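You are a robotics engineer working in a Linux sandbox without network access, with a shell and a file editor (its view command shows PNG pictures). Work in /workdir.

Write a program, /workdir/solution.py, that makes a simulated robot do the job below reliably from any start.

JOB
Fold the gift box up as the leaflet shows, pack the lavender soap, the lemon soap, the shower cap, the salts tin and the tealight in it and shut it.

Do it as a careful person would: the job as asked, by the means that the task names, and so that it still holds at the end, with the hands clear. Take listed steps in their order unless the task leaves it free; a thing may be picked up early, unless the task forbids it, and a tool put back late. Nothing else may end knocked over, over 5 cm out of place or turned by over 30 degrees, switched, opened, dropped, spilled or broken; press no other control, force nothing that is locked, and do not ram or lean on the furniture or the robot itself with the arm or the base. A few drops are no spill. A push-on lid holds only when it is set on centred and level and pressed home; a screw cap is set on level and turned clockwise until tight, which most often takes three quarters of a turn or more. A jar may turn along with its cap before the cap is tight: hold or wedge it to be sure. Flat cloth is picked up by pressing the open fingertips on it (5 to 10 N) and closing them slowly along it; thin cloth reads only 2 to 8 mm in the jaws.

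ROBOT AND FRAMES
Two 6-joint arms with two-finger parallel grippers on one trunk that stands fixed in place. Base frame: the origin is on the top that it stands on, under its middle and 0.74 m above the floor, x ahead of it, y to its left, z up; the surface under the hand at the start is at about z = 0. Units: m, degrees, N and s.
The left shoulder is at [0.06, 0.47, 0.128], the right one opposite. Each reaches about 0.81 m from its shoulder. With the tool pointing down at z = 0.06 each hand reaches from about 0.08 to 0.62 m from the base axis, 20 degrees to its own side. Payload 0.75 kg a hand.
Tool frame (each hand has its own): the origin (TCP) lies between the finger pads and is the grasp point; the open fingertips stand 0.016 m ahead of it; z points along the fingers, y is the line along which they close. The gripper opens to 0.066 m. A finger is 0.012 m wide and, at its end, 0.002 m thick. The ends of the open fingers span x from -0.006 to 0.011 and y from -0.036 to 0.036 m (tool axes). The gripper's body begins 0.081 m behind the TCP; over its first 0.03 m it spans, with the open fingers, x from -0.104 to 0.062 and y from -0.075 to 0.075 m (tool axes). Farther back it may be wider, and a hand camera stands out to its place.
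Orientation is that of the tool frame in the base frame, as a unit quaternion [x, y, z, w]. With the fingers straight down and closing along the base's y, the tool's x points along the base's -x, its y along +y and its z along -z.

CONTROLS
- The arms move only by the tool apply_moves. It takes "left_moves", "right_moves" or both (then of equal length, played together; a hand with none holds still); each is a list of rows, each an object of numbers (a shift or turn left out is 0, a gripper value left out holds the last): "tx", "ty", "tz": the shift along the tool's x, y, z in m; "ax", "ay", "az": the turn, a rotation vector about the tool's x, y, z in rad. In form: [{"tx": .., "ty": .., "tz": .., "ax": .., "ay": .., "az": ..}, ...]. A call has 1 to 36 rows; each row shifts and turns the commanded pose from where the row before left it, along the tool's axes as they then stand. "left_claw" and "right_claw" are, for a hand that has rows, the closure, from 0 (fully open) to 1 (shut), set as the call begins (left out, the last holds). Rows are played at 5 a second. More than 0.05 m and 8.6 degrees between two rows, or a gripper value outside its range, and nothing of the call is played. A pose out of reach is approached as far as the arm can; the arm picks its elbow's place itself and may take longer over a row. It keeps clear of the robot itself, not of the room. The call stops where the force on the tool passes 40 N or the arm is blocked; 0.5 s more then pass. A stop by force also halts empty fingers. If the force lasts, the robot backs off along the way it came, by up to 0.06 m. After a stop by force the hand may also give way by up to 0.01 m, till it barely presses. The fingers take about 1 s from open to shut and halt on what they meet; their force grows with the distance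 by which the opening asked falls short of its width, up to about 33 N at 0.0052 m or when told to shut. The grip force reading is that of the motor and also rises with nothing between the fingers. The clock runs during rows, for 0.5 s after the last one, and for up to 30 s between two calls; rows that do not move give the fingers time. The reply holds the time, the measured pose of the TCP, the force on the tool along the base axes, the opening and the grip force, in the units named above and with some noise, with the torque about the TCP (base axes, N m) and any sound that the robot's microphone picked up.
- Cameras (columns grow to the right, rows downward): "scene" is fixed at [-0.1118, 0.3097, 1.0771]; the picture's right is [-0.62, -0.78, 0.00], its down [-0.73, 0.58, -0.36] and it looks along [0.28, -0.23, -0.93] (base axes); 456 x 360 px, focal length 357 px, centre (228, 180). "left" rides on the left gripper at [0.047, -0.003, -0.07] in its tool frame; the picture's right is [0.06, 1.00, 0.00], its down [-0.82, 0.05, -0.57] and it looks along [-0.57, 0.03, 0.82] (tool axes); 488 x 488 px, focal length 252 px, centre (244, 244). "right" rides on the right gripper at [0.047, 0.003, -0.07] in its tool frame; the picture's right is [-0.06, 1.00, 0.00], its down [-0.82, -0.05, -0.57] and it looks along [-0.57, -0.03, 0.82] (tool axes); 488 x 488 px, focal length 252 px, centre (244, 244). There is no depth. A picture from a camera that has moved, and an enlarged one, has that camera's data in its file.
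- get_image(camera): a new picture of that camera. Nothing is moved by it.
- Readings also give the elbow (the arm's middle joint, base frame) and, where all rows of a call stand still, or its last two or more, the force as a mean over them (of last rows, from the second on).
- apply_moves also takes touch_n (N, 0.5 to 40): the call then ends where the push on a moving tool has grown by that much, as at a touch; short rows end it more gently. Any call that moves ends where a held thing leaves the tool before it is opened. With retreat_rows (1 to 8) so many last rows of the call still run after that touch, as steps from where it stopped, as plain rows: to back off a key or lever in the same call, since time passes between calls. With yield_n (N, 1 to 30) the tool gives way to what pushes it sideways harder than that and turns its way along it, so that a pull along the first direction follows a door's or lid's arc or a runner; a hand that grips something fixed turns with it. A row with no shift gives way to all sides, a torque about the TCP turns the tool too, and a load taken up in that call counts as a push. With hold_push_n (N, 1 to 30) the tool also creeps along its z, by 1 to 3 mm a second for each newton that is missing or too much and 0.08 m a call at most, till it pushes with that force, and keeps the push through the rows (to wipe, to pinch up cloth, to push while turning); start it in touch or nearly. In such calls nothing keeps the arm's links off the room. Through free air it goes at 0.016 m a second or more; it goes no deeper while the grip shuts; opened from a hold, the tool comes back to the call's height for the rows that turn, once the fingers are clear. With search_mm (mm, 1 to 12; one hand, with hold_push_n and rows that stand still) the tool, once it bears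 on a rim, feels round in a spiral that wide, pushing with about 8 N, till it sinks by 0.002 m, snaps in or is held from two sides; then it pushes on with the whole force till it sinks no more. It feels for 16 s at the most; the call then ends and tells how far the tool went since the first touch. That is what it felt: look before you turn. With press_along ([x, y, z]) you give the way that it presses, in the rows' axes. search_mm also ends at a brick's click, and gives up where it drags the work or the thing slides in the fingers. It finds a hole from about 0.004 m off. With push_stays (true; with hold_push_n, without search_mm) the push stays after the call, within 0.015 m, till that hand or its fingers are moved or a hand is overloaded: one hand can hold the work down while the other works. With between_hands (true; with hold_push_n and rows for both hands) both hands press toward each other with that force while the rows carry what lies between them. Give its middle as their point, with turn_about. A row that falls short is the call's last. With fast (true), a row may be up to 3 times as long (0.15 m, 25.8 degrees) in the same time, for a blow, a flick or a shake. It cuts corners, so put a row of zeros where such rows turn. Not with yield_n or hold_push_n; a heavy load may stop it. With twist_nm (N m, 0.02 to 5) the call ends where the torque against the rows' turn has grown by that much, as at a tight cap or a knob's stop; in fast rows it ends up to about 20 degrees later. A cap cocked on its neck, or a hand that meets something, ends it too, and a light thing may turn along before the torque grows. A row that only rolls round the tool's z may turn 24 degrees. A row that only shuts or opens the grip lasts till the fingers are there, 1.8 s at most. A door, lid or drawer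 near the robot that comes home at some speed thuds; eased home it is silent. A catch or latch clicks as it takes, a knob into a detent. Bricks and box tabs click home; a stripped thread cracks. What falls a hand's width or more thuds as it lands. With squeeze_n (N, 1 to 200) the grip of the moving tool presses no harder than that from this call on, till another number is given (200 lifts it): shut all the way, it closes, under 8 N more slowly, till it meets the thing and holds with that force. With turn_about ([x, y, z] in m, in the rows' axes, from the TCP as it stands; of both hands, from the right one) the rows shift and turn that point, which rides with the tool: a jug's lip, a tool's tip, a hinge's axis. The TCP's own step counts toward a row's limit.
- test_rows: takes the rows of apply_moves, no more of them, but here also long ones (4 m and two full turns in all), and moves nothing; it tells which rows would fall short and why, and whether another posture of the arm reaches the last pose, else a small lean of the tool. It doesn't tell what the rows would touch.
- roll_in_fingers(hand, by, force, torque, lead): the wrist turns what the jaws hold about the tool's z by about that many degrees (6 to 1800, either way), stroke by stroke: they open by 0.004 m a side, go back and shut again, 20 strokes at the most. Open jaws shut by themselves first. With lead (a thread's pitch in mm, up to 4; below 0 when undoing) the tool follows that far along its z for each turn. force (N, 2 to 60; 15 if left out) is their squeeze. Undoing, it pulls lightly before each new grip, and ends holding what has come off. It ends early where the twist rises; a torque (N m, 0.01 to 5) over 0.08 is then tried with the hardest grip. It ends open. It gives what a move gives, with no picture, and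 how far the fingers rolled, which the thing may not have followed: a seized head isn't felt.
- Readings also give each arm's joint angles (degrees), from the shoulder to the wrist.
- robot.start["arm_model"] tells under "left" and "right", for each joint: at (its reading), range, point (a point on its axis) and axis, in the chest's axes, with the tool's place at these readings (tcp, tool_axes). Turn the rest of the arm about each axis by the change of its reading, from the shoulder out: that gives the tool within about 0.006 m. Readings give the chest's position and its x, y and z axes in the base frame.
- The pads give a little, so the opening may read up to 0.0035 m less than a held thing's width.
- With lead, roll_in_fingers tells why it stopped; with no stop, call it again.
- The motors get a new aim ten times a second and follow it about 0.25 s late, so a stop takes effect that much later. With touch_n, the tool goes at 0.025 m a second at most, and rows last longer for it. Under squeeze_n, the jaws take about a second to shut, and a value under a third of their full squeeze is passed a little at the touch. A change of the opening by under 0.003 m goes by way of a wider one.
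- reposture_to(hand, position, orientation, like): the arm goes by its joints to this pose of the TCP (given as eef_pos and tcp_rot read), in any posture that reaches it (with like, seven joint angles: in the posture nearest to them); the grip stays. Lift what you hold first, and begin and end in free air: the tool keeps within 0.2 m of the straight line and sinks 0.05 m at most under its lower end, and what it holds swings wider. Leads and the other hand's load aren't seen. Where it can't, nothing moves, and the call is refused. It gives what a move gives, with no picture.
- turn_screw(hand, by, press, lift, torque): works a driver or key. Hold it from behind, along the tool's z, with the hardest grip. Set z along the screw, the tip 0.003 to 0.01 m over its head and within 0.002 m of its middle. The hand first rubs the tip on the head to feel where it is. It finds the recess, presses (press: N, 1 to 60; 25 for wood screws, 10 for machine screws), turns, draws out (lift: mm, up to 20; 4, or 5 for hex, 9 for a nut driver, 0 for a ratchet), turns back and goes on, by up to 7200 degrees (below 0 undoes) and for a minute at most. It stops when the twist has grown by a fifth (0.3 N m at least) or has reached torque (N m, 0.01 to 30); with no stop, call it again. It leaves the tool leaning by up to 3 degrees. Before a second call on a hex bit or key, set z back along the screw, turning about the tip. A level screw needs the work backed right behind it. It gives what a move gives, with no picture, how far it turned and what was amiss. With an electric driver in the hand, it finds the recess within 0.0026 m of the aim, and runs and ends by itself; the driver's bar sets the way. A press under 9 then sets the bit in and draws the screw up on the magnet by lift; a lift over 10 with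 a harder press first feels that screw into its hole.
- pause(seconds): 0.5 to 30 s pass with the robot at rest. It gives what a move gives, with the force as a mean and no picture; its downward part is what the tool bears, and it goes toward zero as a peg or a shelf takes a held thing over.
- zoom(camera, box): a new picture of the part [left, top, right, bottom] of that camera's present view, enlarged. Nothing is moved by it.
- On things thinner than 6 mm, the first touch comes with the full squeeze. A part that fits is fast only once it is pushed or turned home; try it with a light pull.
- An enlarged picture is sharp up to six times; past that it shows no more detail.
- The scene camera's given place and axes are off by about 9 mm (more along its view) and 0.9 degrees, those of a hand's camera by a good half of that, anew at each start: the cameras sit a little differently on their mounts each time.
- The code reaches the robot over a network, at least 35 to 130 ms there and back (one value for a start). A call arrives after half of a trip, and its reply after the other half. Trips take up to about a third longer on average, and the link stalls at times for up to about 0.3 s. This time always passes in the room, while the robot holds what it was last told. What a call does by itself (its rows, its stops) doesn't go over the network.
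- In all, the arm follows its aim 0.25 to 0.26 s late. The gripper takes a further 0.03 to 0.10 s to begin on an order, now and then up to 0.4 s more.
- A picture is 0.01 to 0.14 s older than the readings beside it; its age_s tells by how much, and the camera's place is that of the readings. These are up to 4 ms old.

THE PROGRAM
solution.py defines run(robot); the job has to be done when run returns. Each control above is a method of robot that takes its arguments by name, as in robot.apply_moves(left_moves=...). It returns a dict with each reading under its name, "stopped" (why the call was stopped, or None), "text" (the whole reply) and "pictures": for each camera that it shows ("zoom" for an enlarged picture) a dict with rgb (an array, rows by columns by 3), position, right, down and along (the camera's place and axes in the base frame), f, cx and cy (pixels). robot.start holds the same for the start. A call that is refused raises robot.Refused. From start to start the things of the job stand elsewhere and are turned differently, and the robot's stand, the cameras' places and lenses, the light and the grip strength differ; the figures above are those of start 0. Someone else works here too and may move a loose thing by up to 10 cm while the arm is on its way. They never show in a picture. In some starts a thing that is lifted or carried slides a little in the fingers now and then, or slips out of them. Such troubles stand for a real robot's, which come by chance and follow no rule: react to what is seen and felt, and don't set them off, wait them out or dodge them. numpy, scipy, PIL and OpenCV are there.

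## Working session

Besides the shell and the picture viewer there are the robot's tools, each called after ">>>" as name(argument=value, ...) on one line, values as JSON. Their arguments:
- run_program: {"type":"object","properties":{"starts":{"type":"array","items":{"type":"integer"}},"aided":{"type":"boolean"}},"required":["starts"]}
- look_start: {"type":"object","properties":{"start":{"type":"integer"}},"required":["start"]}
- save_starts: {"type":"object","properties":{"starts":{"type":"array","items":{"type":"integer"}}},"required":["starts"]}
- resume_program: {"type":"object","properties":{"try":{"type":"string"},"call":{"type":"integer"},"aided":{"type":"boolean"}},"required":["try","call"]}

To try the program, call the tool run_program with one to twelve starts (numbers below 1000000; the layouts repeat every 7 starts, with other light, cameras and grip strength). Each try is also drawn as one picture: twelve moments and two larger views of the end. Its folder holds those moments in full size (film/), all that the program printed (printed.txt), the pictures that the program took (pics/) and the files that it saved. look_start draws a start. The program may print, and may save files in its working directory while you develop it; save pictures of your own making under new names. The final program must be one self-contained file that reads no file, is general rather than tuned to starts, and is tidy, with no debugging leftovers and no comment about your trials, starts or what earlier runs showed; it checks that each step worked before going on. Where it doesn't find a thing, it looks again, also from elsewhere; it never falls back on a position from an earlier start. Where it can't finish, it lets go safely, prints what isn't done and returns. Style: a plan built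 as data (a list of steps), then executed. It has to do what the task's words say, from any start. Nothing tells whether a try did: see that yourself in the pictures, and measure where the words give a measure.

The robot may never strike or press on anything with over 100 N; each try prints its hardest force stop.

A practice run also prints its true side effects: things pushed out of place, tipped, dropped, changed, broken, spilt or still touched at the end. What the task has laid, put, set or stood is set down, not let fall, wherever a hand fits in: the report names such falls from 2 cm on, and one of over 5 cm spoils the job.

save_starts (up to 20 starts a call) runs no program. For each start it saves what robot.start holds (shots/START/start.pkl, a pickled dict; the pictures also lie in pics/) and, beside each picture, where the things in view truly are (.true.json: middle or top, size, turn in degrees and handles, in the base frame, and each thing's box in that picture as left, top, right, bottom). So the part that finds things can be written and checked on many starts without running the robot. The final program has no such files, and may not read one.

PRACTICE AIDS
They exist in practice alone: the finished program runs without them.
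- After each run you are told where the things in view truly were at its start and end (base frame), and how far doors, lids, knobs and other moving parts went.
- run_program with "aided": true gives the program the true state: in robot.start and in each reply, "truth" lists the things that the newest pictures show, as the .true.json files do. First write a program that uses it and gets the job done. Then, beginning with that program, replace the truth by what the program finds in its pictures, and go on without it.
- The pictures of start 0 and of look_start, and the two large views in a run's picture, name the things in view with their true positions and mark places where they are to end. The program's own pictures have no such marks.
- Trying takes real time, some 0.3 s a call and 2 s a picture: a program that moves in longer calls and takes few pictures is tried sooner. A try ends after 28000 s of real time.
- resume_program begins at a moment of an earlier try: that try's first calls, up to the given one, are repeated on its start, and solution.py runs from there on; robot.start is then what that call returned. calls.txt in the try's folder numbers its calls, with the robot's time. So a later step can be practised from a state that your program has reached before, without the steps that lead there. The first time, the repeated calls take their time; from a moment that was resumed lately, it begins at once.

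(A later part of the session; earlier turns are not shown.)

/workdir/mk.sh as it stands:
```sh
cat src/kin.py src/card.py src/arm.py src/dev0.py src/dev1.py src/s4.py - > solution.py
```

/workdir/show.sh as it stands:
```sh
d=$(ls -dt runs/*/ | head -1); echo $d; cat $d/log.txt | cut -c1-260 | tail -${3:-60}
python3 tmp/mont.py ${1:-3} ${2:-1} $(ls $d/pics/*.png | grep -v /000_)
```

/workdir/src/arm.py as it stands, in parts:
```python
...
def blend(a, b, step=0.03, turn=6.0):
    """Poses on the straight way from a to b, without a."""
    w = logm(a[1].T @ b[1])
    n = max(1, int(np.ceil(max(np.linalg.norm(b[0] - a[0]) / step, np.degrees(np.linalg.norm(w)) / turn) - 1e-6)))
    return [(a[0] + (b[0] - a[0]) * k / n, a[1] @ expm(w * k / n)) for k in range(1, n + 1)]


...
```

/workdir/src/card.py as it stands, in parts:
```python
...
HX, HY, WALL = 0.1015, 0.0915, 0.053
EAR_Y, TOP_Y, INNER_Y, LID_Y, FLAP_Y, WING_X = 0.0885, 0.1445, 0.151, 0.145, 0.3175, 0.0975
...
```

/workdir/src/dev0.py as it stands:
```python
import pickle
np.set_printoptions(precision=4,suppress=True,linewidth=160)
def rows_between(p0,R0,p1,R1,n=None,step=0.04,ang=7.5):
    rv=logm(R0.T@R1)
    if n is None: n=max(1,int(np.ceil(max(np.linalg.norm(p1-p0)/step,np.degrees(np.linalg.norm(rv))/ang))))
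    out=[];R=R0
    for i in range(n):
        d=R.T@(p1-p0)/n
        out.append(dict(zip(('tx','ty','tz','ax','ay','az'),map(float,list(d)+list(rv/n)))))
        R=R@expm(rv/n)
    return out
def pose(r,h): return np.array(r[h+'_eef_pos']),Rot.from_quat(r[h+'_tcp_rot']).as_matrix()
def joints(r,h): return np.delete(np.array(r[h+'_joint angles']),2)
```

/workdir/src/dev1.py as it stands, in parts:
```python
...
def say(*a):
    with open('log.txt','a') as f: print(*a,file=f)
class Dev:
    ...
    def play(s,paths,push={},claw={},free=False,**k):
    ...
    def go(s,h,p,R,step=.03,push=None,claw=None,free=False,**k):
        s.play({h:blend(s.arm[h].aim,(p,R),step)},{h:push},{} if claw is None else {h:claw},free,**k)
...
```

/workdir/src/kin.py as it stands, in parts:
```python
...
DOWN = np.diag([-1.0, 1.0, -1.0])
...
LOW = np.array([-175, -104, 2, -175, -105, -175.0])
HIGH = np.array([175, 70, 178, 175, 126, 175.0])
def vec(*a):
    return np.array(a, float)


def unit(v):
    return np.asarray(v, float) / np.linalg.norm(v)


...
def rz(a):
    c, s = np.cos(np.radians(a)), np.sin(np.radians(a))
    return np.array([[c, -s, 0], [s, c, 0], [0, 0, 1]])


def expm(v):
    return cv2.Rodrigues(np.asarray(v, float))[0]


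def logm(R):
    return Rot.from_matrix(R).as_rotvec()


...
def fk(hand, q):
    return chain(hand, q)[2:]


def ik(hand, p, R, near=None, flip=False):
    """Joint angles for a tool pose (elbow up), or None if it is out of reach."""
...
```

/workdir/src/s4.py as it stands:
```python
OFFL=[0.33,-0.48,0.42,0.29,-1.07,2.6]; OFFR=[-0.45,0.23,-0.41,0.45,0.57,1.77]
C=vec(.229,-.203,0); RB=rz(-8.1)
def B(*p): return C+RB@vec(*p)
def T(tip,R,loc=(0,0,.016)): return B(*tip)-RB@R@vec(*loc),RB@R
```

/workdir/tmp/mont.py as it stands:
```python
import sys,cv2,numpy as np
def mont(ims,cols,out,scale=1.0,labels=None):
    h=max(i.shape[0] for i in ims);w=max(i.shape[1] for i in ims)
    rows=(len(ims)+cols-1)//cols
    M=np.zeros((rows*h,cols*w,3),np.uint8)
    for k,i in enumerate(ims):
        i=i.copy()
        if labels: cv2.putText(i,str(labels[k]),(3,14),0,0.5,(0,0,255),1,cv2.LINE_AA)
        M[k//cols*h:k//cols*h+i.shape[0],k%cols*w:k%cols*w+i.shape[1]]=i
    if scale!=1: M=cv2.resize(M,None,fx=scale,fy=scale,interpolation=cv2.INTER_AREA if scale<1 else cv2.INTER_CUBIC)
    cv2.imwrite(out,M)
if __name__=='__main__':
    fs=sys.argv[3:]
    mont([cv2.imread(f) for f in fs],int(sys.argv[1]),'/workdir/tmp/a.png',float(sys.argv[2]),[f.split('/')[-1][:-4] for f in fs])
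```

View /workdir/tmp/a.png

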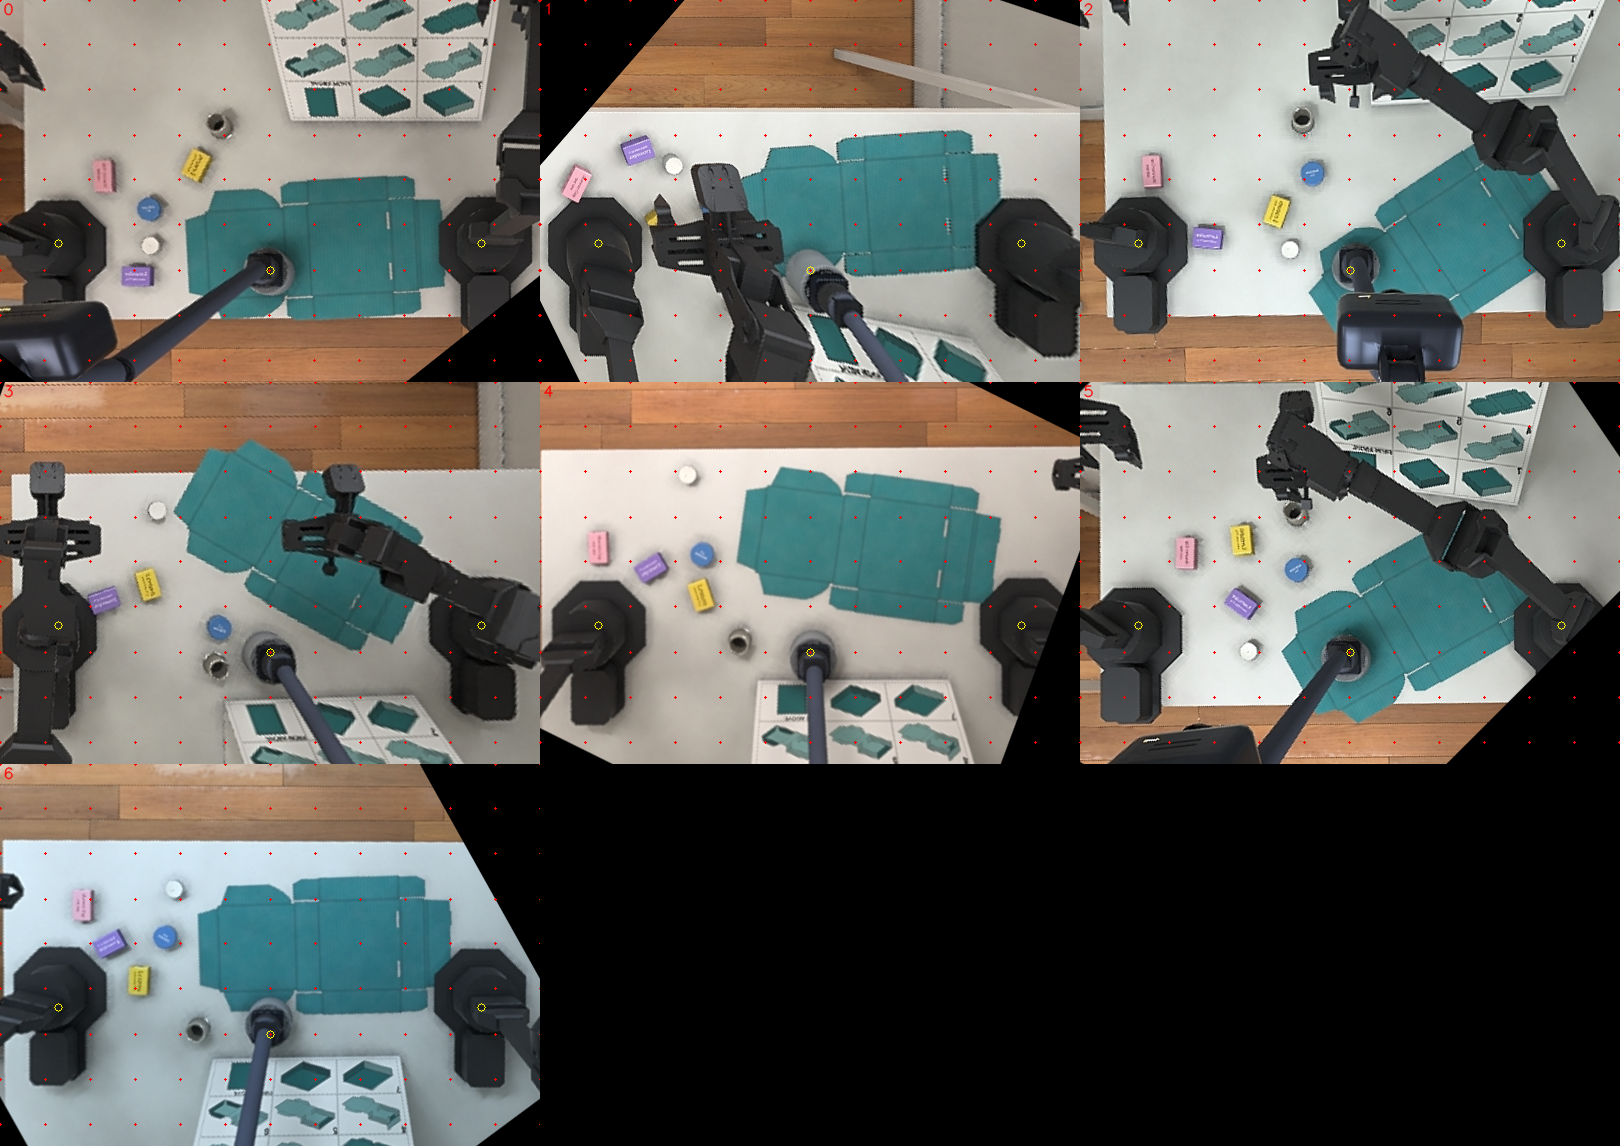

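```bash
cd /workdir
cat > src/dev2.py <<'EOF'
def tool(z,y):
    z=unit(z); y=unit(vec(*y)-z*(vec(*y)@z)); return np.c_[np.cross(y,z),y,z]
def lean(out,a,side=(0,0,0),b=0):
    return unit(vec(0,0,-1)-vec(*out)*np.tan(np.radians(a))-vec(*side)*np.tan(np.radians(b)))
UP=vec(0,0,1); X=vec(1,0,0); Y=vec(0,1,0)
class Lab(Dev):
    def save(s):
        pickle.dump((dict(C=C,RB=RB),s.n,{h:a.__dict__ for h,a in s.arm.items()}),open('st%d.pkl'%s.n,'wb'))
    def __init__(s,robot,state=None):
        global C,RB
        Dev.__init__(s,robot,state)
        if state: C,RB=s.scene['C'],s.scene['RB']
    def locate(s,cam='scene'):
        global C,RB
        r=s.robot.get_image(camera=cam); s.n+=1
        t={x['name'][9:]:x for x in r['truth'] if x['name'].startswith('gift box')}
        if '' in t:
            C=vec(*t['']['centre'][:2],0); ys=[t['']['yaw']]
            for k,o in (('front wall',180),('back wall',0),('right side',-90),('left side',90),('lid',0)):
                if k in t:
                    a=t[k]['axis']; ys.append((np.degrees(np.arctan2(a[1],a[0]))-o+180)%360-180)
            ys=[y for y in ys if abs(y-ys[0])<1.2]
            RB=rz(np.mean(ys))
        say('  ',s.n,cam,C[:2],round(np.degrees(np.arctan2(RB[1,0],RB[0,0])),1),t['']['tilt'] if '' in t else None,{k:x['now'] for k,x in t.items() if abs(x.get('now',0))>.6})
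        s.save()
    def travel(s,h,p,R,claw=None,high=.1):
        a=s.arm[h]; p0,R0=a.aim; path=[]
        if p0[2]<high: path=blend(a.aim,(vec(p0[0],p0[1],high),R0),.04); p0=path[-1][0]
        p1=vec(p[0],p[1],max(p[2],high))
        q0=ik(h,p0,R0,near=a.q); q1=ik(h,p1,R)
        n=max(len(blend((p0,R0),(p1,R),.04,7)),int(np.abs(q1-q0).max()/7)+1)
        path+=[fk(h,q0+(q1-q0)*k/n) for k in range(1,n+1)]
        if p[2]<high: path+=blend((p1,R),(p,R),.03)
        say('   q',h,np.round(ik(h,p,R)))
        s.play({h:path},{},{} if claw is None else {h:claw},True)
    def pick(s,h,tip,z,y,loc=(0,0,.016)):
        best=None
        for k in (1,-1):
            R=tool(z,k*vec(*y)); q=ik(h,*T(tip,R,loc))
            if q is not None and (best is None or abs(q[5])<best[0]): best=abs(q[5]),R
        return best[1]
    def hold(s,h,xy,R,f=15):
        s.travel(h,*T((*xy,.02),R),claw=0)
        s.go(h,*T((*xy,.004),R),step=.008)
        s.go(h,*T((*xy,.003),R),push=vec(0,0,-f))
    def drag(s,h,c,yaw,f=8):
        a=s.arm[h]; Rn=rz(yaw)@RB.T; p,R=a.aim
        s.play({h:blend(a.aim,(vec(*c,0)+Rn@(p-C),Rn@R),.01,2)},{h:vec(0,0,-f)})
    def lift(s,h,H,crease,out,r,R,f=10,top=45,z0=0):
        crease=vec(*crease); out=vec(*out)
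        def arc(a,r): return T(crease+r*(out*np.cos(np.radians(a))+UP*np.sin(np.radians(a))),R)
        s.travel(h,*T(crease+out*(r+.01)+UP*.015,R),claw=1)
        s.go(h,*T(crease+out*(r+.009),R),step=.005,push=vec(0,0,-3))
        hp=s.arm[H].push*UP
        s.play({h:blend(s.arm[h].aim,arc(0,r),.004),H:[s.arm[H].aim]},{h:RB@(-f*out-3*UP),H:RB@(f*.5*out)+hp})
        step=np.degrees(.007/r)
        s.play({h:[arc(a,r) for a in np.linspace(0,top,int(top/step)+2)[1:]]},{h:RB@(-.8*f*out)})
        return arc
EOF
sed -i 's#src/s4.py#src/s4.py src/dev2.py#' mk.sh
sh mk.sh <<'EOF'
def run(robot):
    d=Lab(robot)
    d.locate()
    RL=tool(lean(Y,30),X)
    say(RL)
    d.hold('left',(0,.06),RL,8)
    d.drag('left',(.2,-.16),0)
    d.locate()
    d.go('left',*d.arm['left'].aim,push=vec(0,0,-15))
    for s in (1,-1):
        R=d.pick('right',(s*.15,-.03,0),lean(s*X,35,-Y,15),X)
        arc=d.lift('right','left',(s*HX,-.03,0),s*X,.053,R,top=25)
        d.locate('right')
        d.play({'right':[arc(30,.05),arc(35,.045)]+[arc(a,.04) for a in range(45,151,15)],'left':[d.arm['left'].aim]},{'left':vec(0,0,-15)})
        d.locate('right')
        robot.pause(seconds=7); d.n+=1
        d.play({'right':[arc(a,.045) for a in range(135,59,-15)]+[arc(55,.06)]})
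        d.locate('right')
EOF
```

```text
(no output)
```

>>> run_program(starts=[4], aided=true)

```text
start 4: the program ran to its end; ended at 58 s after 27 calls; force stops 0; side effects: none; picture: runs/017_start4/film.png
truly, at the start (base frame, m): gift box middle [0.229, -0.203, 0.002], turned -8.0 degrees; lavender soap middle [0.191, 0.353, 0.01], turned 120.0 degrees; gift box inside top [0.229, -0.201, 0.003], turned -8.0 degrees; lemon soap middle [0.132, 0.243, 0.01], turned -162.0 degrees; shower cap middle [0.236, 0.468, 0.009], turned -178.0 degrees; salts tin middle [0.221, 0.24, 0.01], turned 62.0 degrees; tealight middle [0.394, 0.271, 0.009], turned 116.0 degrees; gift box right front ear middle [0.339, -0.337, 0.002], turned to -0.0 degrees (shut 90.0, open 0.0); gift box inner wall middle [0.204, -0.379, 0.002], turned to -0.0 degrees (shut 90.0, open 0.0); gift box wall top middle [0.208, -0.35, 0.002], turned to -0.0 degrees (shut 90.0, open 0.0); gift box front wall middle [0.212, -0.32, 0.002], turned to -0.0 degrees (shut 90.0, open 0.0); gift box right side middle [0.355, -0.221, 0.002], turned to 0.0 degrees (shut 90.0, open 0.0); gift box left front ear middle [0.085, -0.301, 0.002], turned to -0.0 degrees (shut 90.0, open 0.0); gift box right back ear middle [0.372, -0.105, 0.002], turned to 0.0 degrees (shut 90.0, open 0.0)
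truly, at the end (base frame, m): gift box middle [0.189, -0.17, 0.002], turned -8.0 degrees; lavender soap middle [0.191, 0.353, 0.01], turned 120.0 degrees; gift box inside top [0.19, -0.168, 0.003], turned -8.0 degrees; lemon soap middle [0.132, 0.243, 0.01], turned -162.0 degrees; shower cap middle [0.236, 0.468, 0.009], turned -178.0 degrees; salts tin middle [0.221, 0.24, 0.01], turned 62.0 degrees; tealight middle [0.394, 0.271, 0.009], turned 116.0 degrees; gift box back wall middle [0.206, -0.052, 0.002], turned to 0.0 degrees (shut 90.0, open 0.0); gift box right side middle [0.316, -0.188, 0.002], turned to 0.5 degrees (shut 90.0, open 0.0); gift box right back ear middle [0.333, -0.071, 0.002], turned to 0.3 degrees (shut 90.0, open 0.0); gift box front wall middle [0.173, -0.287, 0.002], turned to 0.1 degrees (shut 90.0, open 0.0); gift box left back ear middle [0.079, -0.035, 0.002], turned to 0.2 degrees (shut 90.0, open 0.0); gift box right front ear middle [0.3, -0.304, 0.002], turned to -0.0 degrees (shut 90.0, open 0.0); gift box left side middle [0.063, -0.151, 0.002], turned to 0.2 degrees (shut 90.0, open 0.0); gift box lid middle [0.222, 0.059, 0.002], turned to -0.0 degrees (shut 90.0, open 0.0); gift box wall top middle [0.169, -0.316, 0.002], turned to -0.0 degrees (shut 90.0, open 0.0)
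truly, parts that move: gift box right front ear turns from 90 (shut) to 0 (open) degrees: -0 at the start, -0 to -0 on the way, -0 at the end; gift box inner wall turns from 90 (shut) to 0 (open) degrees: -0 at the start, -0 to -0 on the way, 0 at the end; gift box wall top turns from 90 (shut) to 0 (open) degrees: -0 at the start, -0 to -0 on the way, -0 at the end; gift box front wall turns from 90 (shut) to 0 (open) degrees: -0 at the start, -0 to 0.3 on the way, 0.1 at the end; gift box right side turns from 90 (shut) to 0 (open) degrees: 0 at the start, 0 to 0.5 on the way, 0.5 at the end; gift box left front ear turns from 90 (shut) to 0 (open) degrees: -0 at the start, -0 to -0 on the way, -0 at the end; gift box right back ear turns from 90 (shut) to 0 (open) degrees: 0 at the start, 0 to 0.3 on the way, 0.3 at the end; gift box back wall turns from 90 (shut) to 0 (open) degrees: -0 at the start, -0 to 0.2 on the way, 0 at the end
```

```bash
cd /workdir; sh show.sh 4 0.6 70
```

```text
runs/017_start4/
   1 scene [ 0.229 -0.203] -8.0 0 {}
[[ 0.     1.     0.   ]
 [ 0.866  0.    -0.5  ]
 [-0.5    0.    -0.866]]
   q left [ 69.  45.  62.  19.  47. -39.]
2 l err [ 2.5  2.  -3. ] [ 0.8 -0.6 -0.1] F [-0.4  0.5  0. ] w 0.066 dq   
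3 l err [ 2.1 -0.4  6.1] [-0.4 -0.4  0. ] F [ 2.3 -2.9  7.1] w 0.066 dq   
4 l err [ 2.2 -0.5  7. ] [-0.5 -0.3  0.2] F [ 1.2  0.9 13.1] w 0.066 dq [-0.2 -2.  -0.6  0.  -0.   0.2]  
5 l err [7.6 2.1 6.7] [-0.8 -0.7  1.4] F [ 3.9 -2.7 14.8] w 0.0654 dq [-0.6 -2.1 -0.1 -0.8 -1.2  1.3]  
   6 scene [ 0.2   -0.169] -6.9 0 {}
7 l err [7.7 1.9 6.6] [-0.4 -0.3  1.3] F [ 2.7  4.1 19. ] w 0.0652 dq [-0.7 -3.6 -0.5 -0.6 -1.   1.5]  
   q right [ 25.  31.  93.  29.  82. -74.]
8 r err [-1.  -2.   1.1] [-0.4 -0.5  0.2] F [-0.8 -0.8  0.2] w 0.0001 dq   
9 r err [-0.2 -1.9  2.4] [-0.4  0.3  0.1] F [-0.1 -2.1 12.7] w 0.0001 dq [-0.1 -1.1 -0.5 -0.1  1.   0.4]  
10 r err [-1.1 -0.6  2.7] [-0.4  0.2  0.4] F [12.7 -0.1  1.4] w 0.0001 dq [-1.1 -0.5 -1.2 -0.7 -0.1  0.4]  
10 l err [7.  1.3 6.5] [-0.4 -0.5  0.7] F [-2.8  1.4 22.5] w 0.0655 dq [ 0.5 -4.1 -0.8  0.2 -0.6  0.7]  
11 r err [-9.4  2.6  1.7] [-0.3  1.6  0.7] F [ 0.2 -1.1 -1.5] w 0.0001 dq [-0.2  0.1 -0.3 -0.2  0.2  0.4]  
   12 right [ 0.197 -0.17 ] -8.0 0 {}
13 r err [ 0.7 -1.7  1.1] [-0.3 -0.3 -0.1] F [-2.  -0.9  0.5] w 0.0001 dq   
13 l err [7.  1.6 6.3] [-0.5 -0.2  0.8] F [ 2.6 -0.9 27.5] w 0.0658 dq [-0.7 -4.2 -1.   0.2 -0.8  0.5]  
   14 right [ 0.197 -0.17 ] -8.0 0 {}
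16 r err [ 0.7 -0.5  0.8] [-0.5 -0.1 -0.3] F [-2.4 -0.3 -0.7] w 0.0001 dq   
   17 right [ 0.197 -0.17 ] -8.0 0 {}
   q right [121.  10. 129. -41.  61.  70.]
18 r err [184.1 -29.6  62.2] [-22.1  33.9 -19.7] F [-0.8 -1.4  0.6] w 0.0001 dq  stopped in row 14 (right hand): the arm was blocked (hand on the other arm); the commanded pose is now the measured one 
19 r err [176.3 -42.4  59.9] [-22.5  32.  -22.2] F [ 5.5 -2.2  0.7] w 0.0001 dq [-52.9  -6.7 -14.   32.2  17.9 -61.9]  
20 r err [179.1 -47.2  58.1] [-23.2  31.3 -20.9] F [0.6 0.5 0. ] w 0.0001 dq [-52.1  -5.4 -15.3  32.1  17.  -63.9]  
20 l err [-7.2 -1.7  8.8] [-0.4 -3.3 -4.9] F [ 0.3 -1.7 -0.4] w 0.0658 dq [-0.  -4.6 -1.  -1.5 -1.4 -3.7]  
21 r err [189.8 -40.5  51.9] [-22.4  31.4 -20.9] F [-0.1 -2.6 -2.3] w 0.0001 dq [-53.6  -1.  -18.4  30.7  16.7 -62.4]  
   22 right [ 0.189 -0.169] -8.0 0 {}
23 r err [162.  -67.1  28.2] [-21.8  32.4 -20. ] F [-1.8 -2.2  1.2] w 0.0001 dq   
23 l err [ 3.4 -2.2 10.9] [-0.8 -3.7 -4. ] F [ 2.  -0.1  0.2] w 0.0658 dq [ 0.2 -4.4 -1.4 -1.4 -0.9 -3.5]  
   24 right [ 0.189 -0.17 ] -8.0 0 {}
26 r err [200.3 -32.5  41.4] [-23.   33.  -19.9] F [ 1.5 -6.1 -2.2] w 0.0001 dq   
   27 right [ 0.189 -0.17 ] -8.0 0 {}
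```

```bash
cd /workdir
cat >> src/dev2.py <<'EOF'
    def press(s,h,xy,R,f=15,claw=1):
        loc=(0.011 if R[2,0]<0 else -.006,0,.016) if abs(R[2,0])>.05 else (0,0,.016)
        s.travel(h,*T((*xy,.02),R,loc),claw=claw)
        s.go(h,*T((*xy,.003),R,loc),step=.008,push=vec(0,0,-f))
    def up(s,h,dz=.03):
        p,R=s.arm[h].aim; s.go(h,p+UP*dz,R)
    def drag2(s,c,yaw,f=5):
        Rn=rz(yaw)@RB.T
        n=max(2,int(max(np.linalg.norm(vec(*c,0)+Rn@(a.aim[0]-C)-a.aim[0]) for a in s.arm.values())/.012))
        w=logm(Rn)
        s.play({h:[(C+(vec(*c,0)-C)*k/n+expm(w*k/n)@(a.aim[0]-C),a.aim[1]) for k in range(1,n+1)] for h,a in s.arm.items()},{h:vec(0,0,-f) for h in s.arm})
    def raise_(s,h,H,crease,out,r,k=None,f=10,top=25,dwell=10):
        crease=vec(*crease); out=vec(*out)
        if k is None: k=1 if s.pick(h,crease+out*r,lean(out,20),out)[:,1]@out>0 else -1
        def at(a,r,b,dz=0): return T(crease+r*(out*np.cos(np.radians(a))+UP*np.sin(np.radians(a)))+UP*dz,tool(lean(out,b),k*out),(0.002,k*.033,.016))
        s.travel(h,*at(0,r+.01,10,.015),claw=0)
        s.go(h,*at(0,r+.009,10),step=.005,push=vec(0,0,-3))
        hp=s.arm[H].push*UP
        s.play({h:blend(s.arm[h].aim,at(0,r,10),.004),H:[s.arm[H].aim]},{h:RB@(-f*out-3*UP),H:RB@(f*.5*out)+hp})
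        step=np.degrees(.007/r)
        s.play({h:[at(a,r,10) for a in np.linspace(0,top,int(top/step)+2)[1:]]+[at(top,r,10)]*dwell},{h:RB@(-.8*f*out)})
        s.locate(h)
        s.play({h:[at(top,r+.01,15),at(top/2,r+.012,22),at(0,r+.012,30,.006),at(0,r+.012,36,.003),at(0,r+.012,40)],H:[s.arm[H].aim]},{h:-UP,H:hp})
        s.locate(h)
        s.go(h,*at(0,r-.012,40),step=.006,push=-2*UP)
        s.locate(h)
        return at
EOF
sh mk.sh <<'EOF'
def run(robot):
    d=Lab(robot)
    d.locate()
    d.press('left',(0,.24),tool(lean(Y,15),X),5)
    d.press('right',(0,-.02),tool(lean(-Y,10),-X),5)
    d.drag2((.2,-.16),0)
    d.locate()
    d.up('left'); d.up('right')
    for s in (1,-1):
        d.travel('right',*T((s*.16,-.08,.12),d.pick('right',(s*.16,-.08,.12),lean(s*X,10),X)))
        d.press('left',(-s*.06,.02),tool(lean(Y,28),X),15)
        at=d.raise_('right','left',(s*HX,.01,0),s*X,.053)
        d.play({'right':[at(a,.04,40-a/10) for a in range(15,151,15)]})
        d.locate('right')
        robot.pause(seconds=7); d.n+=1
        d.play({'right':[at(a,.045,25) for a in range(135,59,-15)]+[at(55,.06,25),at(55,.06,25,.05)]})
        d.locate('right')
        d.travel('left',*T((0,.2,.15),tool(lean(Y,28),X)))
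EOF
```

```text
(no output)
```

>>> run_program(starts=[4], aided=true)

```text
start 4: the program ran to its end; ended at 95 s after 45 calls; force stops 0; side effects: none; picture: runs/018_start4/film.png
truly, at the start (base frame, m): gift box middle [0.229, -0.203, 0.002], turned -8.0 degrees; lavender soap middle [0.191, 0.353, 0.01], turned 120.0 degrees; gift box inside top [0.229, -0.201, 0.003], turned -8.0 degrees; lemon soap middle [0.132, 0.243, 0.01], turned -162.0 degrees; shower cap middle [0.236, 0.468, 0.009], turned -178.0 degrees; salts tin middle [0.221, 0.24, 0.01], turned 62.0 degrees; tealight middle [0.394, 0.271, 0.009], turned 116.0 degrees; gift box right front ear middle [0.339, -0.337, 0.002], turned to -0.0 degrees (shut 90.0, open 0.0); gift box inner wall middle [0.204, -0.379, 0.002], turned to -0.0 degrees (shut 90.0, open 0.0); gift box wall top middle [0.208, -0.35, 0.002], turned to -0.0 degrees (shut 90.0, open 0.0); gift box front wall middle [0.212, -0.32, 0.002], turned to -0.0 degrees (shut 90.0, open 0.0); gift box right side middle [0.355, -0.221, 0.002], turned to 0.0 degrees (shut 90.0, open 0.0); gift box left front ear middle [0.085, -0.301, 0.002], turned to -0.0 degrees (shut 90.0, open 0.0); gift box right back ear middle [0.372, -0.105, 0.002], turned to 0.0 degrees (shut 90.0, open 0.0)
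truly, at the end (base frame, m): gift box middle [0.212, -0.166, 0.002], turned -4.0 degrees; lavender soap middle [0.191, 0.353, 0.01], turned 120.0 degrees; gift box inside top [0.212, -0.164, 0.003], turned -4.0 degrees; lemon soap middle [0.132, 0.243, 0.01], turned -162.0 degrees; shower cap middle [0.236, 0.468, 0.009], turned -178.0 degrees; salts tin middle [0.221, 0.24, 0.01], turned 62.0 degrees; tealight middle [0.394, 0.271, 0.009], turned 116.0 degrees; gift box left side middle [0.084, -0.158, 0.003], turned to 3.2 degrees (shut 90.0, open 0.0); gift box lid middle [0.226, 0.065, 0.002], turned to -0.0 degrees (shut 90.0, open 0.0); gift box left back ear middle [0.092, -0.041, 0.003], turned to 0.2 degrees (shut 90.0, open 0.0); gift box left front ear middle [0.077, -0.275, 0.003], turned to 0.2 degrees (shut 90.0, open 0.0); gift box back wall middle [0.219, -0.048, 0.002], turned to 0.0 degrees (shut 90.0, open 0.0); gift box right back ear middle [0.325, -0.055, 0.028], turned to -0.9 degrees (shut 90.0, open 0.0); gift box right lid wing middle [0.344, 0.061, 0.002], turned to 0.2 degrees (shut 90.0, open 0.0); gift box left lid wing middle [0.109, 0.076, 0.002], turned to 0.2 degrees (shut 90.0, open 0.0); gift box front wall middle [0.205, -0.284, 0.002], turned to 0.3 degrees (shut 90.0, open 0.0)
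truly, parts that move: gift box right front ear turns from 90 (shut) to 0 (open) degrees: -0 at the start, -5.9 to -0 on the way, -0.9 at the end; gift box inner wall turns from 90 (shut) to 0 (open) degrees: -0 at the start, -0 to -0 on the way, 0 at the end; gift box wall top turns from 90 (shut) to 0 (open) degrees: -0 at the start, -0 to -0 on the way, 0 at the end; gift box front wall turns from 90 (shut) to 0 (open) degrees: -0 at the start, -0 to 0.4 on the way, 0.3 at the end; gift box right side turns from 90 (shut) to 0 (open) degrees: 0 at the start, 0 to 137.5 on the way, 80.7 at the end; gift box left front ear turns from 90 (shut) to 0 (open) degrees: -0 at the start, -0 to 0.2 on the way, 0.2 at the end; gift box right back ear turns from 90 (shut) to 0 (open) degrees: 0 at the start, -5.8 to 0.2 on the way, -0.9 at the end; gift box lid turns from 90 (shut) to 0 (open) degrees: 0 at the start, 0 to 0 on the way, -0 at the end
```

```bash
cd /workdir; sed -i 's/cut -c1-260/sed "s,dq.*\\],,;s,  *, ,g" | cut -c1-200/' show.sh; sh show.sh 4 0.6 70
```

```text
runs/018_start4/
 1 scene [ 0.229 -0.203] -8.0 0 {}
 q left [ 62. 25. 94. 12. 50. -43.]
2 l err [ 3.5 2.7 -2.6] [ 0.8 -0.3 -0.1] F [ 1. -2.1 0.7] w 0.0002 dq 
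3 l err [1.1 3.2 1.1] [ 0.5 -0.3 0.1] F [-1.3 4.7 14. ] w 0.0002 
 q right [ 54. -3. 133. 7. 41. -33.]
4 r err [ 1.9 -2.6 0.1] [-0.5 -0.6 0. ] F [0.7 0.5 1.9] w 0.0 dq 
5 r err [-2.1 -5.2 -0.4] [-1.2 0.2 0.1] F [ -6.1 -10.3 21. ] w 0.0 
6 l err [5.4 3.9 1. ] [ 0.2 -0.9 0.3] F [2.7 0.4 5.3] w 0.0002 
6 r err [ 3.8 -5.5 -0.6] [-0.7 -0.7 0.2] F [ 1.1 -8.2 11.7] w 0.0 
 7 scene [ 0.208 -0.166] -3.4 0 {}
8 l err [-1.9 2.9 -3.3] [ 0.7 -0.2 -0.2] F [-0.4 1.7 -1.6] w 0.0002 dq 
9 r err [-1.7 -3.5 -3.4] [-0.9 0.2 0.2] F [-1.2 -0.9 -2.7] w 0.0 dq 
 q right [ 32. 10. 95. 6. 83. -56.]
10 r err [-2.2 1.7 4. ] [ 0.3 -0. 0.2] F [-2.6 -1.9 -0.9] w 0.0 dq 
 q left [ 80. 42. 67. 9. 45. -19.]
11 l err [-1.3 1.8 -1.1] [ 0.5 -0.5 -0.4] F [-0.4 2.2 1. ] w 0.0002 dq 
12 l err [-0.3 3. 1.2] [ 0.5 -0.1 -0.2] F [-0.7 3.9 26.2] w 0.0002 
 q right [ 44. 24. 94. 8. 68. -46.]
13 r err [ 0.5 -3.2 -1. ] [-0.2 0. -0. ] F [-2.4 -2.2 0.3] w 0.0659 dq 
14 r err [ 1.4 -1.6 -0.2] [-0.6 -0. -0.3] F [-1.5 -1.9 13. ] w 0.0646 
15 r err [ 0.5 -1.1 0.1] [ 0.1 -0. -0. ] F [13.9 1.1 -0.1] w 0.0658 
15 l err [-0. 1.9 1.3] [ 0.3 -0.2 0. ] F [-8.7 9.9 19.9] w 0.0002 
16 r err [-11. 5.7 -0.7] [-0.1 1.1 0.7] F [1.9 3.5 0. ] w 0.0658 
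 17 right [ 0.208 -0.169] -3.5 0 {'right side': 2.4}
18 r err [1. 0.7 0.6] [ 0.1 -0.5 0.1] F [-3.5 -2.2 0.7] w 0.0659 
18 l err [0.4 1.2 1.2] [ 0.3 -0.3 0.1] F [-1.5 5.1 18.3] w 0.0002 
 19 right [ 0.208 -0.169] -3.5 0 {'right side': 2.4}
20 r err [ 8.5 -2.3 0.8] [ 0.5 -1.7 -0.6] F [ 9. -0.3 -0.6] w 0.0659 
 21 right [ 0.208 -0.17 ] -3.5 0 {'right side': 6.1}
22 r err [ 7.4 -0.5 7.3] [ 0.7 -1.6 -0.7] F [ 3.5 -2.6 7.7] w 0.0655 dq 
 23 right [ 0.207 -0.171] -4.0 0 {'right side': 137.1, 'right back ear': -4.7, 'right front ear': -4.7}
25 r err [-0.8 1.2 -0.6] [ 0. -0.1 0.1] F [ 0.3 -0.5 -2. ] w 0.0662 dq 
 26 right [ 0.207 -0.171] -4.0 0 {'right side': 80.9, 'right back ear': -1.0, 'right front ear': -1.0}
 q left [ 64. 6. 100. 18. 51. -39.]
27 l err [ 0. -0. -3.2] [ 0.2 -0.3 0.1] F [ 1.1 -3.6 0.4] w 0.0002 dq 
 q right [103. -20. 129. -10. 74. 20.]
28 r err [-0.6 -0.7 -5.6] [-0.9 -0.4 0.2] F [-0.7 1.5 0.8] w 0.0662 dq 
 q left [ 68. 54. 44. 14. 58. -31.]
29 l err [-0.4 1.6 3.2] [ 0.2 -0.1 -0.3] F [-0.2 -0.2 -0.6] w 0.0002 dq 
30 l err [-0.1 3.4 1.3] [ 0.5 0.3 -0.1] F [-4.7 11.3 20.4] w 0.0002 
 q right [ 94. 6. 123. -12. 53. 15.]
31 r err [2.2 0.2 0.5] [-0.4 -0.4 0.3] F [0.2 1. 1.5] w 0.0662 dq 
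32 r err [ 0.8 -2.3 -0.2] [-0.5 -0.2 0.1] F [-1. -4.1 11.8] w 0.0656 
33 r err [ 0.6 -0.8 -0.1] [-0.1 -0.2 0.3] F [-11.2 -2. 4.6] w 0.0659 
33 l err [0.3 1.5 1.5] [ 0.5 -0. 0.1] F [ 6.5 3.7 25.2] w 0.0002 
34 r err [10.9 0.1 1.2] [-0.1 -1.1 -0.4] F [-0.8 0.7 -0.5] w 0.0659 
 35 right [ 0.208 -0.169] -4.5 0 {'left side': 1.0, 'right side': 80.8, 'right back ear': -0.9, 'right front ear': -0.9}
36 r err [ 1.3 -1.8 0.5] [-0.2 0.2 -0. ] F [ 1.1 -5.4 7.1] w 0.0653 
36 l err [0.8 1.2 1.5] [0.3 0.1 0.2] F [-2. 3.4 20.2] w 0.0002 
 37 right [ 0.208 -0.169] -4.5 0 {'left side': 1.0, 'right side': 80.8, 'right back ear': -0.9, 'right front ear': -0.9}
38 r err [-10.7 0.2 0.4] [0.6 1.4 0.7] F [-13.3 1.8 8.2] w 0.0659 
 39 right [ 0.209 -0.169] -4.5 0 {'left side': 0.9, 'right side': 80.8, 'right back ear': -0.9, 'right front ear': -0.9}
40 r err [ 0.2 -1.4 -1.7] [-0.3 -0.1 -0.3] F [-0.8 -0.9 0.8] w 0.0659 dq 
 41 right [ 0.214 -0.169] -3.5 0 {'right side': 80.7, 'left side': 3.2, 'right back ear': -0.9, 'right front ear': -0.9}
43 r err [-1.7 -0.5 -2.5] [-0.2 0.2 0.1] F [-0.4 -1.4 -2. ] w 0.0659 dq 
 44 right [ 0.214 -0.169] -3.5 0 {'right side': 80.7, 'right back ear': -0.9, 'left side': 3.2, 'right front ear': -0.9}
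 q left [ 63. 6. 99. 18. 51. -39.]
45 l err [-1. -1.7 -0.1] [-0.3 0. 0.2] F [-0.1 -0.7 -0.6] w 0.0002 dq 
```

```bash
cd /workdir; cat >> src/dev2.py <<'EOF'
    def probe(s,h,H,crease,out,r,b0,down,f,b1,steps):
        say('PROBE',crease,b0,down,f,b1)
        crease=vec(*crease); out=vec(*out)
        k=1 if s.pick(h,crease+out*r,lean(out,20),out)[:,1]@out>0 else -1
        def at(a,r,b,dz=0): return T(crease+r*(out*np.cos(np.radians(a))+UP*np.sin(np.radians(a)))+UP*dz,tool(lean(out,b),k*out),(0.002,k*.033,.016))
        def tip():
            p,R=s.arm[h].pose; v=RB.T@(p+R@vec(.002,k*.033,.016)-C)-crease; return vec(v@out,v[2])
        s.travel(h,*at(0,r+.01,b0,.015),claw=0)
        s.go(h,*at(0,r+.009,b0),step=.005,push=vec(0,0,-down))
        t0=tip()
        hp=s.arm[H].push*UP
        s.play({h:blend(s.arm[h].aim,at(0,r,b0),.004),H:[s.arm[H].aim]},{h:RB@(-f*out-down*UP),H:RB@(f*.5*out)+hp})
        say('TIP',np.round(1000*t0,1),np.round(1000*tip(),1))
        for a in steps:
            s.go(h,*at(a,r,b0+(b1-b0)*a/25),step=.005,push=RB@(-f*out))
            t=tip(); say('TIP',a,np.round(1000*t,1),'angle',round(np.degrees(np.arctan2(t[1],t[0])),1),'r',round(1000*np.hypot(*t),1),s.arm[h].force)
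            s.locate(h)
            if np.hypot(*t)<r-.006: break
        s.play({h:[at(a,r+.01,b1),at(a,r+.01,b1,.03)],H:[s.arm[H].aim]},{H:hp})
        s.locate(h)
    def park(s,h):
        m=1 if h=='left' else -1
        s.travel(h,vec(.3,.3*m,.16),rz(-50*m)@DOWN)
EOF
sh mk.sh <<'EOF'
def run(robot):
    d=Lab(robot,('018_start4',9))
    S=(5,10,15,20,25,35)
    d.park('right')
    d.press('left',(-.06,.02),tool(lean(Y,28),X),15)
    d.probe('right','left',(HX,.01,0),X,.053,1,8,10,25,S)
    d.park('right')
    d.press('left',(.06,.02),tool(lean(Y,28),X),15)
    d.probe('right','left',(-HX,.01,0),-X,.053,1,8,10,1,S)
    d.park('right')
    d.press('left',(.03,.02),tool(lean(Y,28),X),15)
    d.probe('right','left',(.02,-.151,0),-Y,.0515,3,3,6,25,S)
    d.park('right');d.park('left')
    d.press('right',(-.06,.24),tool(lean(-Y,25),-X),15)
    d.probe('left','right',(WING_X,.245,0),X,.0444,-8,3,10,15,S)
    d.park('left')
    d.press('right',(.06,.24),tool(lean(-Y,25),-X),15)
    d.probe('left','right',(-WING_X,.245,0),-X,.0444,10,3,15,10,S)
EOF
```

```text
(no output)
```

>>> resume_program(try="018_start4", call=9, aided=true)

```text
start 4: the program ran to its end; ended at 137 s after 93 calls; force stops 1, the hardest at 47 N; side effects: none; picture: runs/019_start4/film.png
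truly, at the start (base frame, m): gift box middle [0.229, -0.203, 0.002], turned -8.0 degrees; lavender soap middle [0.191, 0.353, 0.01], turned 120.0 degrees; gift box inside top [0.229, -0.201, 0.003], turned -8.0 degrees; lemon soap middle [0.132, 0.243, 0.01], turned -162.0 degrees; shower cap middle [0.236, 0.468, 0.009], turned -178.0 degrees; salts tin middle [0.221, 0.24, 0.01], turned 62.0 degrees; tealight middle [0.394, 0.271, 0.009], turned 116.0 degrees; gift box right front ear middle [0.339, -0.337, 0.002], turned to -0.0 degrees (shut 90.0, open 0.0); gift box inner wall middle [0.204, -0.379, 0.002], turned to -0.0 degrees (shut 90.0, open 0.0); gift box wall top middle [0.208, -0.35, 0.002], turned to -0.0 degrees (shut 90.0, open 0.0); gift box front wall middle [0.212, -0.32, 0.002], turned to -0.0 degrees (shut 90.0, open 0.0); gift box right side middle [0.355, -0.221, 0.002], turned to 0.0 degrees (shut 90.0, open 0.0); gift box left front ear middle [0.085, -0.301, 0.002], turned to -0.0 degrees (shut 90.0, open 0.0); gift box right back ear middle [0.372, -0.105, 0.002], turned to 0.0 degrees (shut 90.0, open 0.0)
truly, at the end (base frame, m): gift box middle [0.21, -0.165, 0.002], turned -3.0 degrees; lavender soap middle [0.191, 0.353, 0.01], turned 120.0 degrees; gift box inside top [0.21, -0.163, 0.003], turned -3.0 degrees; lemon soap middle [0.132, 0.243, 0.01], turned -162.0 degrees; shower cap middle [0.236, 0.468, 0.009], turned -178.0 degrees; salts tin middle [0.221, 0.24, 0.01], turned 62.0 degrees; tealight middle [0.394, 0.271, 0.009], turned 116.0 degrees; gift box right back ear middle [0.344, -0.055, 0.002], turned to 0.2 degrees (shut 90.0, open 0.0); gift box left lid wing middle [0.105, 0.076, 0.002], turned to 0.2 degrees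 (shut 90.0, open 0.0); gift box right side middle [0.338, -0.172, 0.002], turned to 0.1 degrees (shut 90.0, open 0.0); gift box right lid wing middle [0.34, 0.063, 0.002], turned to 0.1 degrees (shut 90.0, open 0.0); gift box lid middle [0.222, 0.066, 0.002], turned to -0.0 degrees (shut 90.0, open 0.0); socket cup middle [0.03, 0.16, 0.018], turned 82.0 degrees; gift box lid flap middle [0.228, 0.174, 0.002], turned to 0.1 degrees (shut 90.0, open 0.0); gift box left back ear middle [0.088, -0.041, 0.002], turned to 0.2 degrees (shut 90.0, open 0.0); gift box back wall middle [0.216, -0.047, 0.002], turned to -0.0 degrees (shut 90.0, open 0.0)
truly, parts that move: gift box right front ear turns from 90 (shut) to 0 (open) degrees: -0 at the start, -0 to -0 on the way, 0 at the end; gift box inner wall turns from 90 (shut) to 0 (open) degrees: -0 at the start, -0 to -0 on the way, -0 at the end; gift box wall top turns from 90 (shut) to 0 (open) degrees: -0 at the start, -0 to -0 on the way, -0 at the end; gift box front wall turns from 90 (shut) to 0 (open) degrees: -0 at the start, -0 to 0.1 on the way, 0 at the end; gift box right side turns from 90 (shut) to 0 (open) degrees: 0 at the start, 0 to 3.3 on the way, 0.1 at the end; gift box left front ear turns from 90 (shut) to 0 (open) degrees: -0 at the start, -0 to 0.1 on the way, 0.1 at the end; gift box right back ear turns from 90 (shut) to 0 (open) degrees: 0 at the start, 0 to 0.2 on the way, 0.2 at the end; gift box lid turns from 90 (shut) to 0 (open) degrees: 0 at the start, 0 to 0 on the way, -0 at the end
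```

```bash
cd /workdir; sh show.sh 4 0.6 300 | grep -E "PROBE|TIP|right \[|left \[|stopped" | grep -v " q " | cut -c1-150
```

```text
PROBE (0.1015, 0.01, 0) 1 8 10 25
TIP [60.5 0.4] [53.9 1.1]
TIP 5 [53.2 4. ] angle 4.3 r 53.3 [10. -3.7 -0.4]
 17 right [ 0.208 -0.167] -2.9 0 {'right side': 3.3}
TIP 10 [36.6 5.4] angle 8.4 r 37.0 [-2.7 -2.7 -0.7]
 19 right [ 0.209 -0.168] -2.9 0 {}
 21 right [ 0.209 -0.168] -2.9 0 {}
PROBE (-0.1015, 0.01, 0) 1 8 10 1
25 r err [122.2 -50.1 95.3] [ -1.3 -2.2 -22.7] F [-0.8 -1.2 0.5] w 0.066 dq stopped in row 7 (left hand): the force on the tool passed its limit at 47
TIP [-57.5 85.1] [-78. 87.1]
TIP 5 [-77.5 88.1] angle 131.4 r 117.4 [ 0. -2.1 -2. ]
 29 right [ 0.209 -0.165] -3.3 0 {}
TIP 10 [-83.3 100.8] angle 129.6 r 130.8 [-1.4 -7. -0.7]
 31 right [ 0.209 -0.165] -3.3 0 {}
TIP 15 [-82.6 100.2] angle 129.5 r 129.8 [ 0.6 -4.3 -1.6]
 33 right [ 0.209 -0.165] -3.3 0 {}
TIP 20 [-82.8 101.9] angle 129.1 r 131.3 [-0.7 -1.8 -1.9]
 35 right [ 0.209 -0.165] -3.3 0 {}
TIP 25 [-84.6 105.2] angle 128.8 r 134.9 [ 0.2 -0.4 -2.2]
 37 right [ 0.209 -0.165] -3.3 0 {}
TIP 35 [-92.3 121.3] angle 127.3 r 152.4 [ 0.8 0.7 -1.2]
 39 right [ 0.209 -0.165] -3.3 0 {}
 41 right [ 0.209 -0.165] -3.3 0 {}
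PROBE (0.02, -0.151, 0) 3 3 6 25
TIP [140.3 92.5] [127.3 93.6]
TIP 5 [126.3 100.5] angle 38.5 r 161.4 [-0.9 0.5 0.3]
 49 right [ 0.209 -0.167] -3.3 0 {}
TIP 10 [125.2 105.3] angle 40.1 r 163.6 [-0.4 -0.7 -1.5]
 51 right [ 0.209 -0.167] -3.3 0 {}
TIP 15 [124. 109.1] angle 41.3 r 165.2 [ 2.3 0.6 -0.4]
 53 right [ 0.209 -0.167] -3.3 0 {}
TIP 20 [121.8 113.4] angle 43.0 r 166.4 [ 2. -0.5 1.3]
 55 right [ 0.209 -0.167] -3.3 0 {}
TIP 25 [120.6 116.8] angle 44.1 r 167.9 [ 1.3 0. -1.8]
 57 right [ 0.209 -0.167] -3.3 0 {}
TIP 35 [115.9 124.8] angle 47.1 r 170.3 [ 1.5 -1.3 0.8]
 59 right [ 0.209 -0.167] -3.3 0 {}
 61 right [ 0.209 -0.166] -3.3 0 {}
PROBE (0.0975, 0.245, 0) -8 3 10 15
TIP [ 66.4 105.4] [ 66.4 105.1]
TIP 5 [ 66.7 104.4] angle 57.4 r 123.9 [-1.1 0.5 0.9]
 70 left [ 0.21 -0.165] -3.3 0 {}
TIP 10 [ 61.6 103.8] angle 59.3 r 120.7 [ 0.6 0.4 -0.1]
 72 left [ 0.21 -0.165] -3.3 0 {}
TIP 15 [ 60.4 106.7] angle 60.5 r 122.6 [-0.9 1.6 -0.3]
 74 left [ 0.21 -0.165] -3.3 0 {}
TIP 20 [ 59.1 110.1] angle 61.8 r 124.9 [-1.3 1.8 -0.7]
 76 left [ 0.21 -0.165] -3.3 0 {}
TIP 25 [ 56.5 115.3] angle 63.9 r 128.4 [ 0.1 -0.4 0.7]
 78 left [ 0.21 -0.165] -3.3 0 {}
TIP 35 [ 53. 124.5] angle 67.0 r 135.3 [-3.7 3.6 -2. ]
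 80 left [ 0.21 -0.165] -3.3 0 {}
 82 left [ 0.21 -0.165] -3.3 0 {}
PROBE (-0.0975, 0.245, 0) 10 3 15 10
TIP [12.7 34.8] [-17.2 42.7]
TIP 5 [-17.7 45.7] angle 111.2 r 49.0 [0.5 0. 0.3]
 90 left [ 0.21 -0.165] -3.3 0 {}
TIP 10 [-16.6 47.2] angle 109.3 r 50.0 [ 1.1 -0.4 -1.9]
 92 left [ 0.21 -0.165] -3.3 0 {}
TIP 15 [-15.6 48.1] angle 108.0 r 50.5 [ 0.3 -0.3 -2.4]
 94 left [ 0.21 -0.165] -3.3 0 {}
TIP 20 [-15.8 52.3] angle 106.8 r 54.7 [-0.5 -1.5 -2.4]
 96 left [ 0.21 -0.165] -3.3 0 {}
TIP 25 [-16.4 54.8] angle 106.7 r 57.2 [-0.6 -0.7 -3.1]
 98 left [ 0.21 -0.165] -3.3 0 {}
TIP 35 [-19.5 74.2] angle 104.7 r 76.7 [-0.2 -1. -1.1]
 100 left [ 0.21 -0.165] -3.3 0 {}
 102 left [ 0.21 -0.165] -3.3 0 {}
```

```bash
cd /workdir; sh mk.sh <<'EOF'
import re
def run(robot):
    d=Dev(robot); a=d.arm['right']; rng=np.random.default_rng(0); out=[]
    while len(out)<150:
        mast=len(out)%2
        c=vec(0,0,0) if mast else vec(.06,-.47,0)
        ang=rng.uniform(-110,40) if mast else rng.uniform(20,110)
        u=rz(ang)@X; z=rng.choice([.016,.04,.08,.15,.25],p=[.4,.2,.2,.1,.1])
        R=expm(np.radians(rng.uniform(0,42))*(rz(rng.uniform(0,360))@X))@rz(rng.uniform(0,360))@DOWN
        p0=c+u*(.24 if mast else .3)+UP*z
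        q1=ik('right',p0,R)
        if q1 is None or np.any(q1<LOW+8) or np.any(q1>HIGH-8) or q1[4]<12 or abs(q1[3])>100: continue
        hi=ik('right',p0+UP*.15,R)
        if hi is None: continue
        path=[fk('right',a.q+(hi-a.q)*k/9) for k in range(1,10)]+[(p0,R)]+[(p0-u*.008*k,R) for k in range(1,27)]
        rows=[];cur=a.command
        for P in path: rows+=rows_between(*cur,*P,n=1); cur=P
        try: t=robot.test_rows(right_moves=rows)['text']
        except robot.Refused as e: say('refused',e); continue
        m=re.search(r'\(row (\d+): ([^;]*);',t)
        if not m: out.append((mast,None,path[-1],None)); continue
        k=int(m.group(1))
        out.append((mast,k,path[k-1],m.group(2)))
    pickle.dump(out,open('probe.pkl','wb'))
EOF
```

```text
(no output)
```

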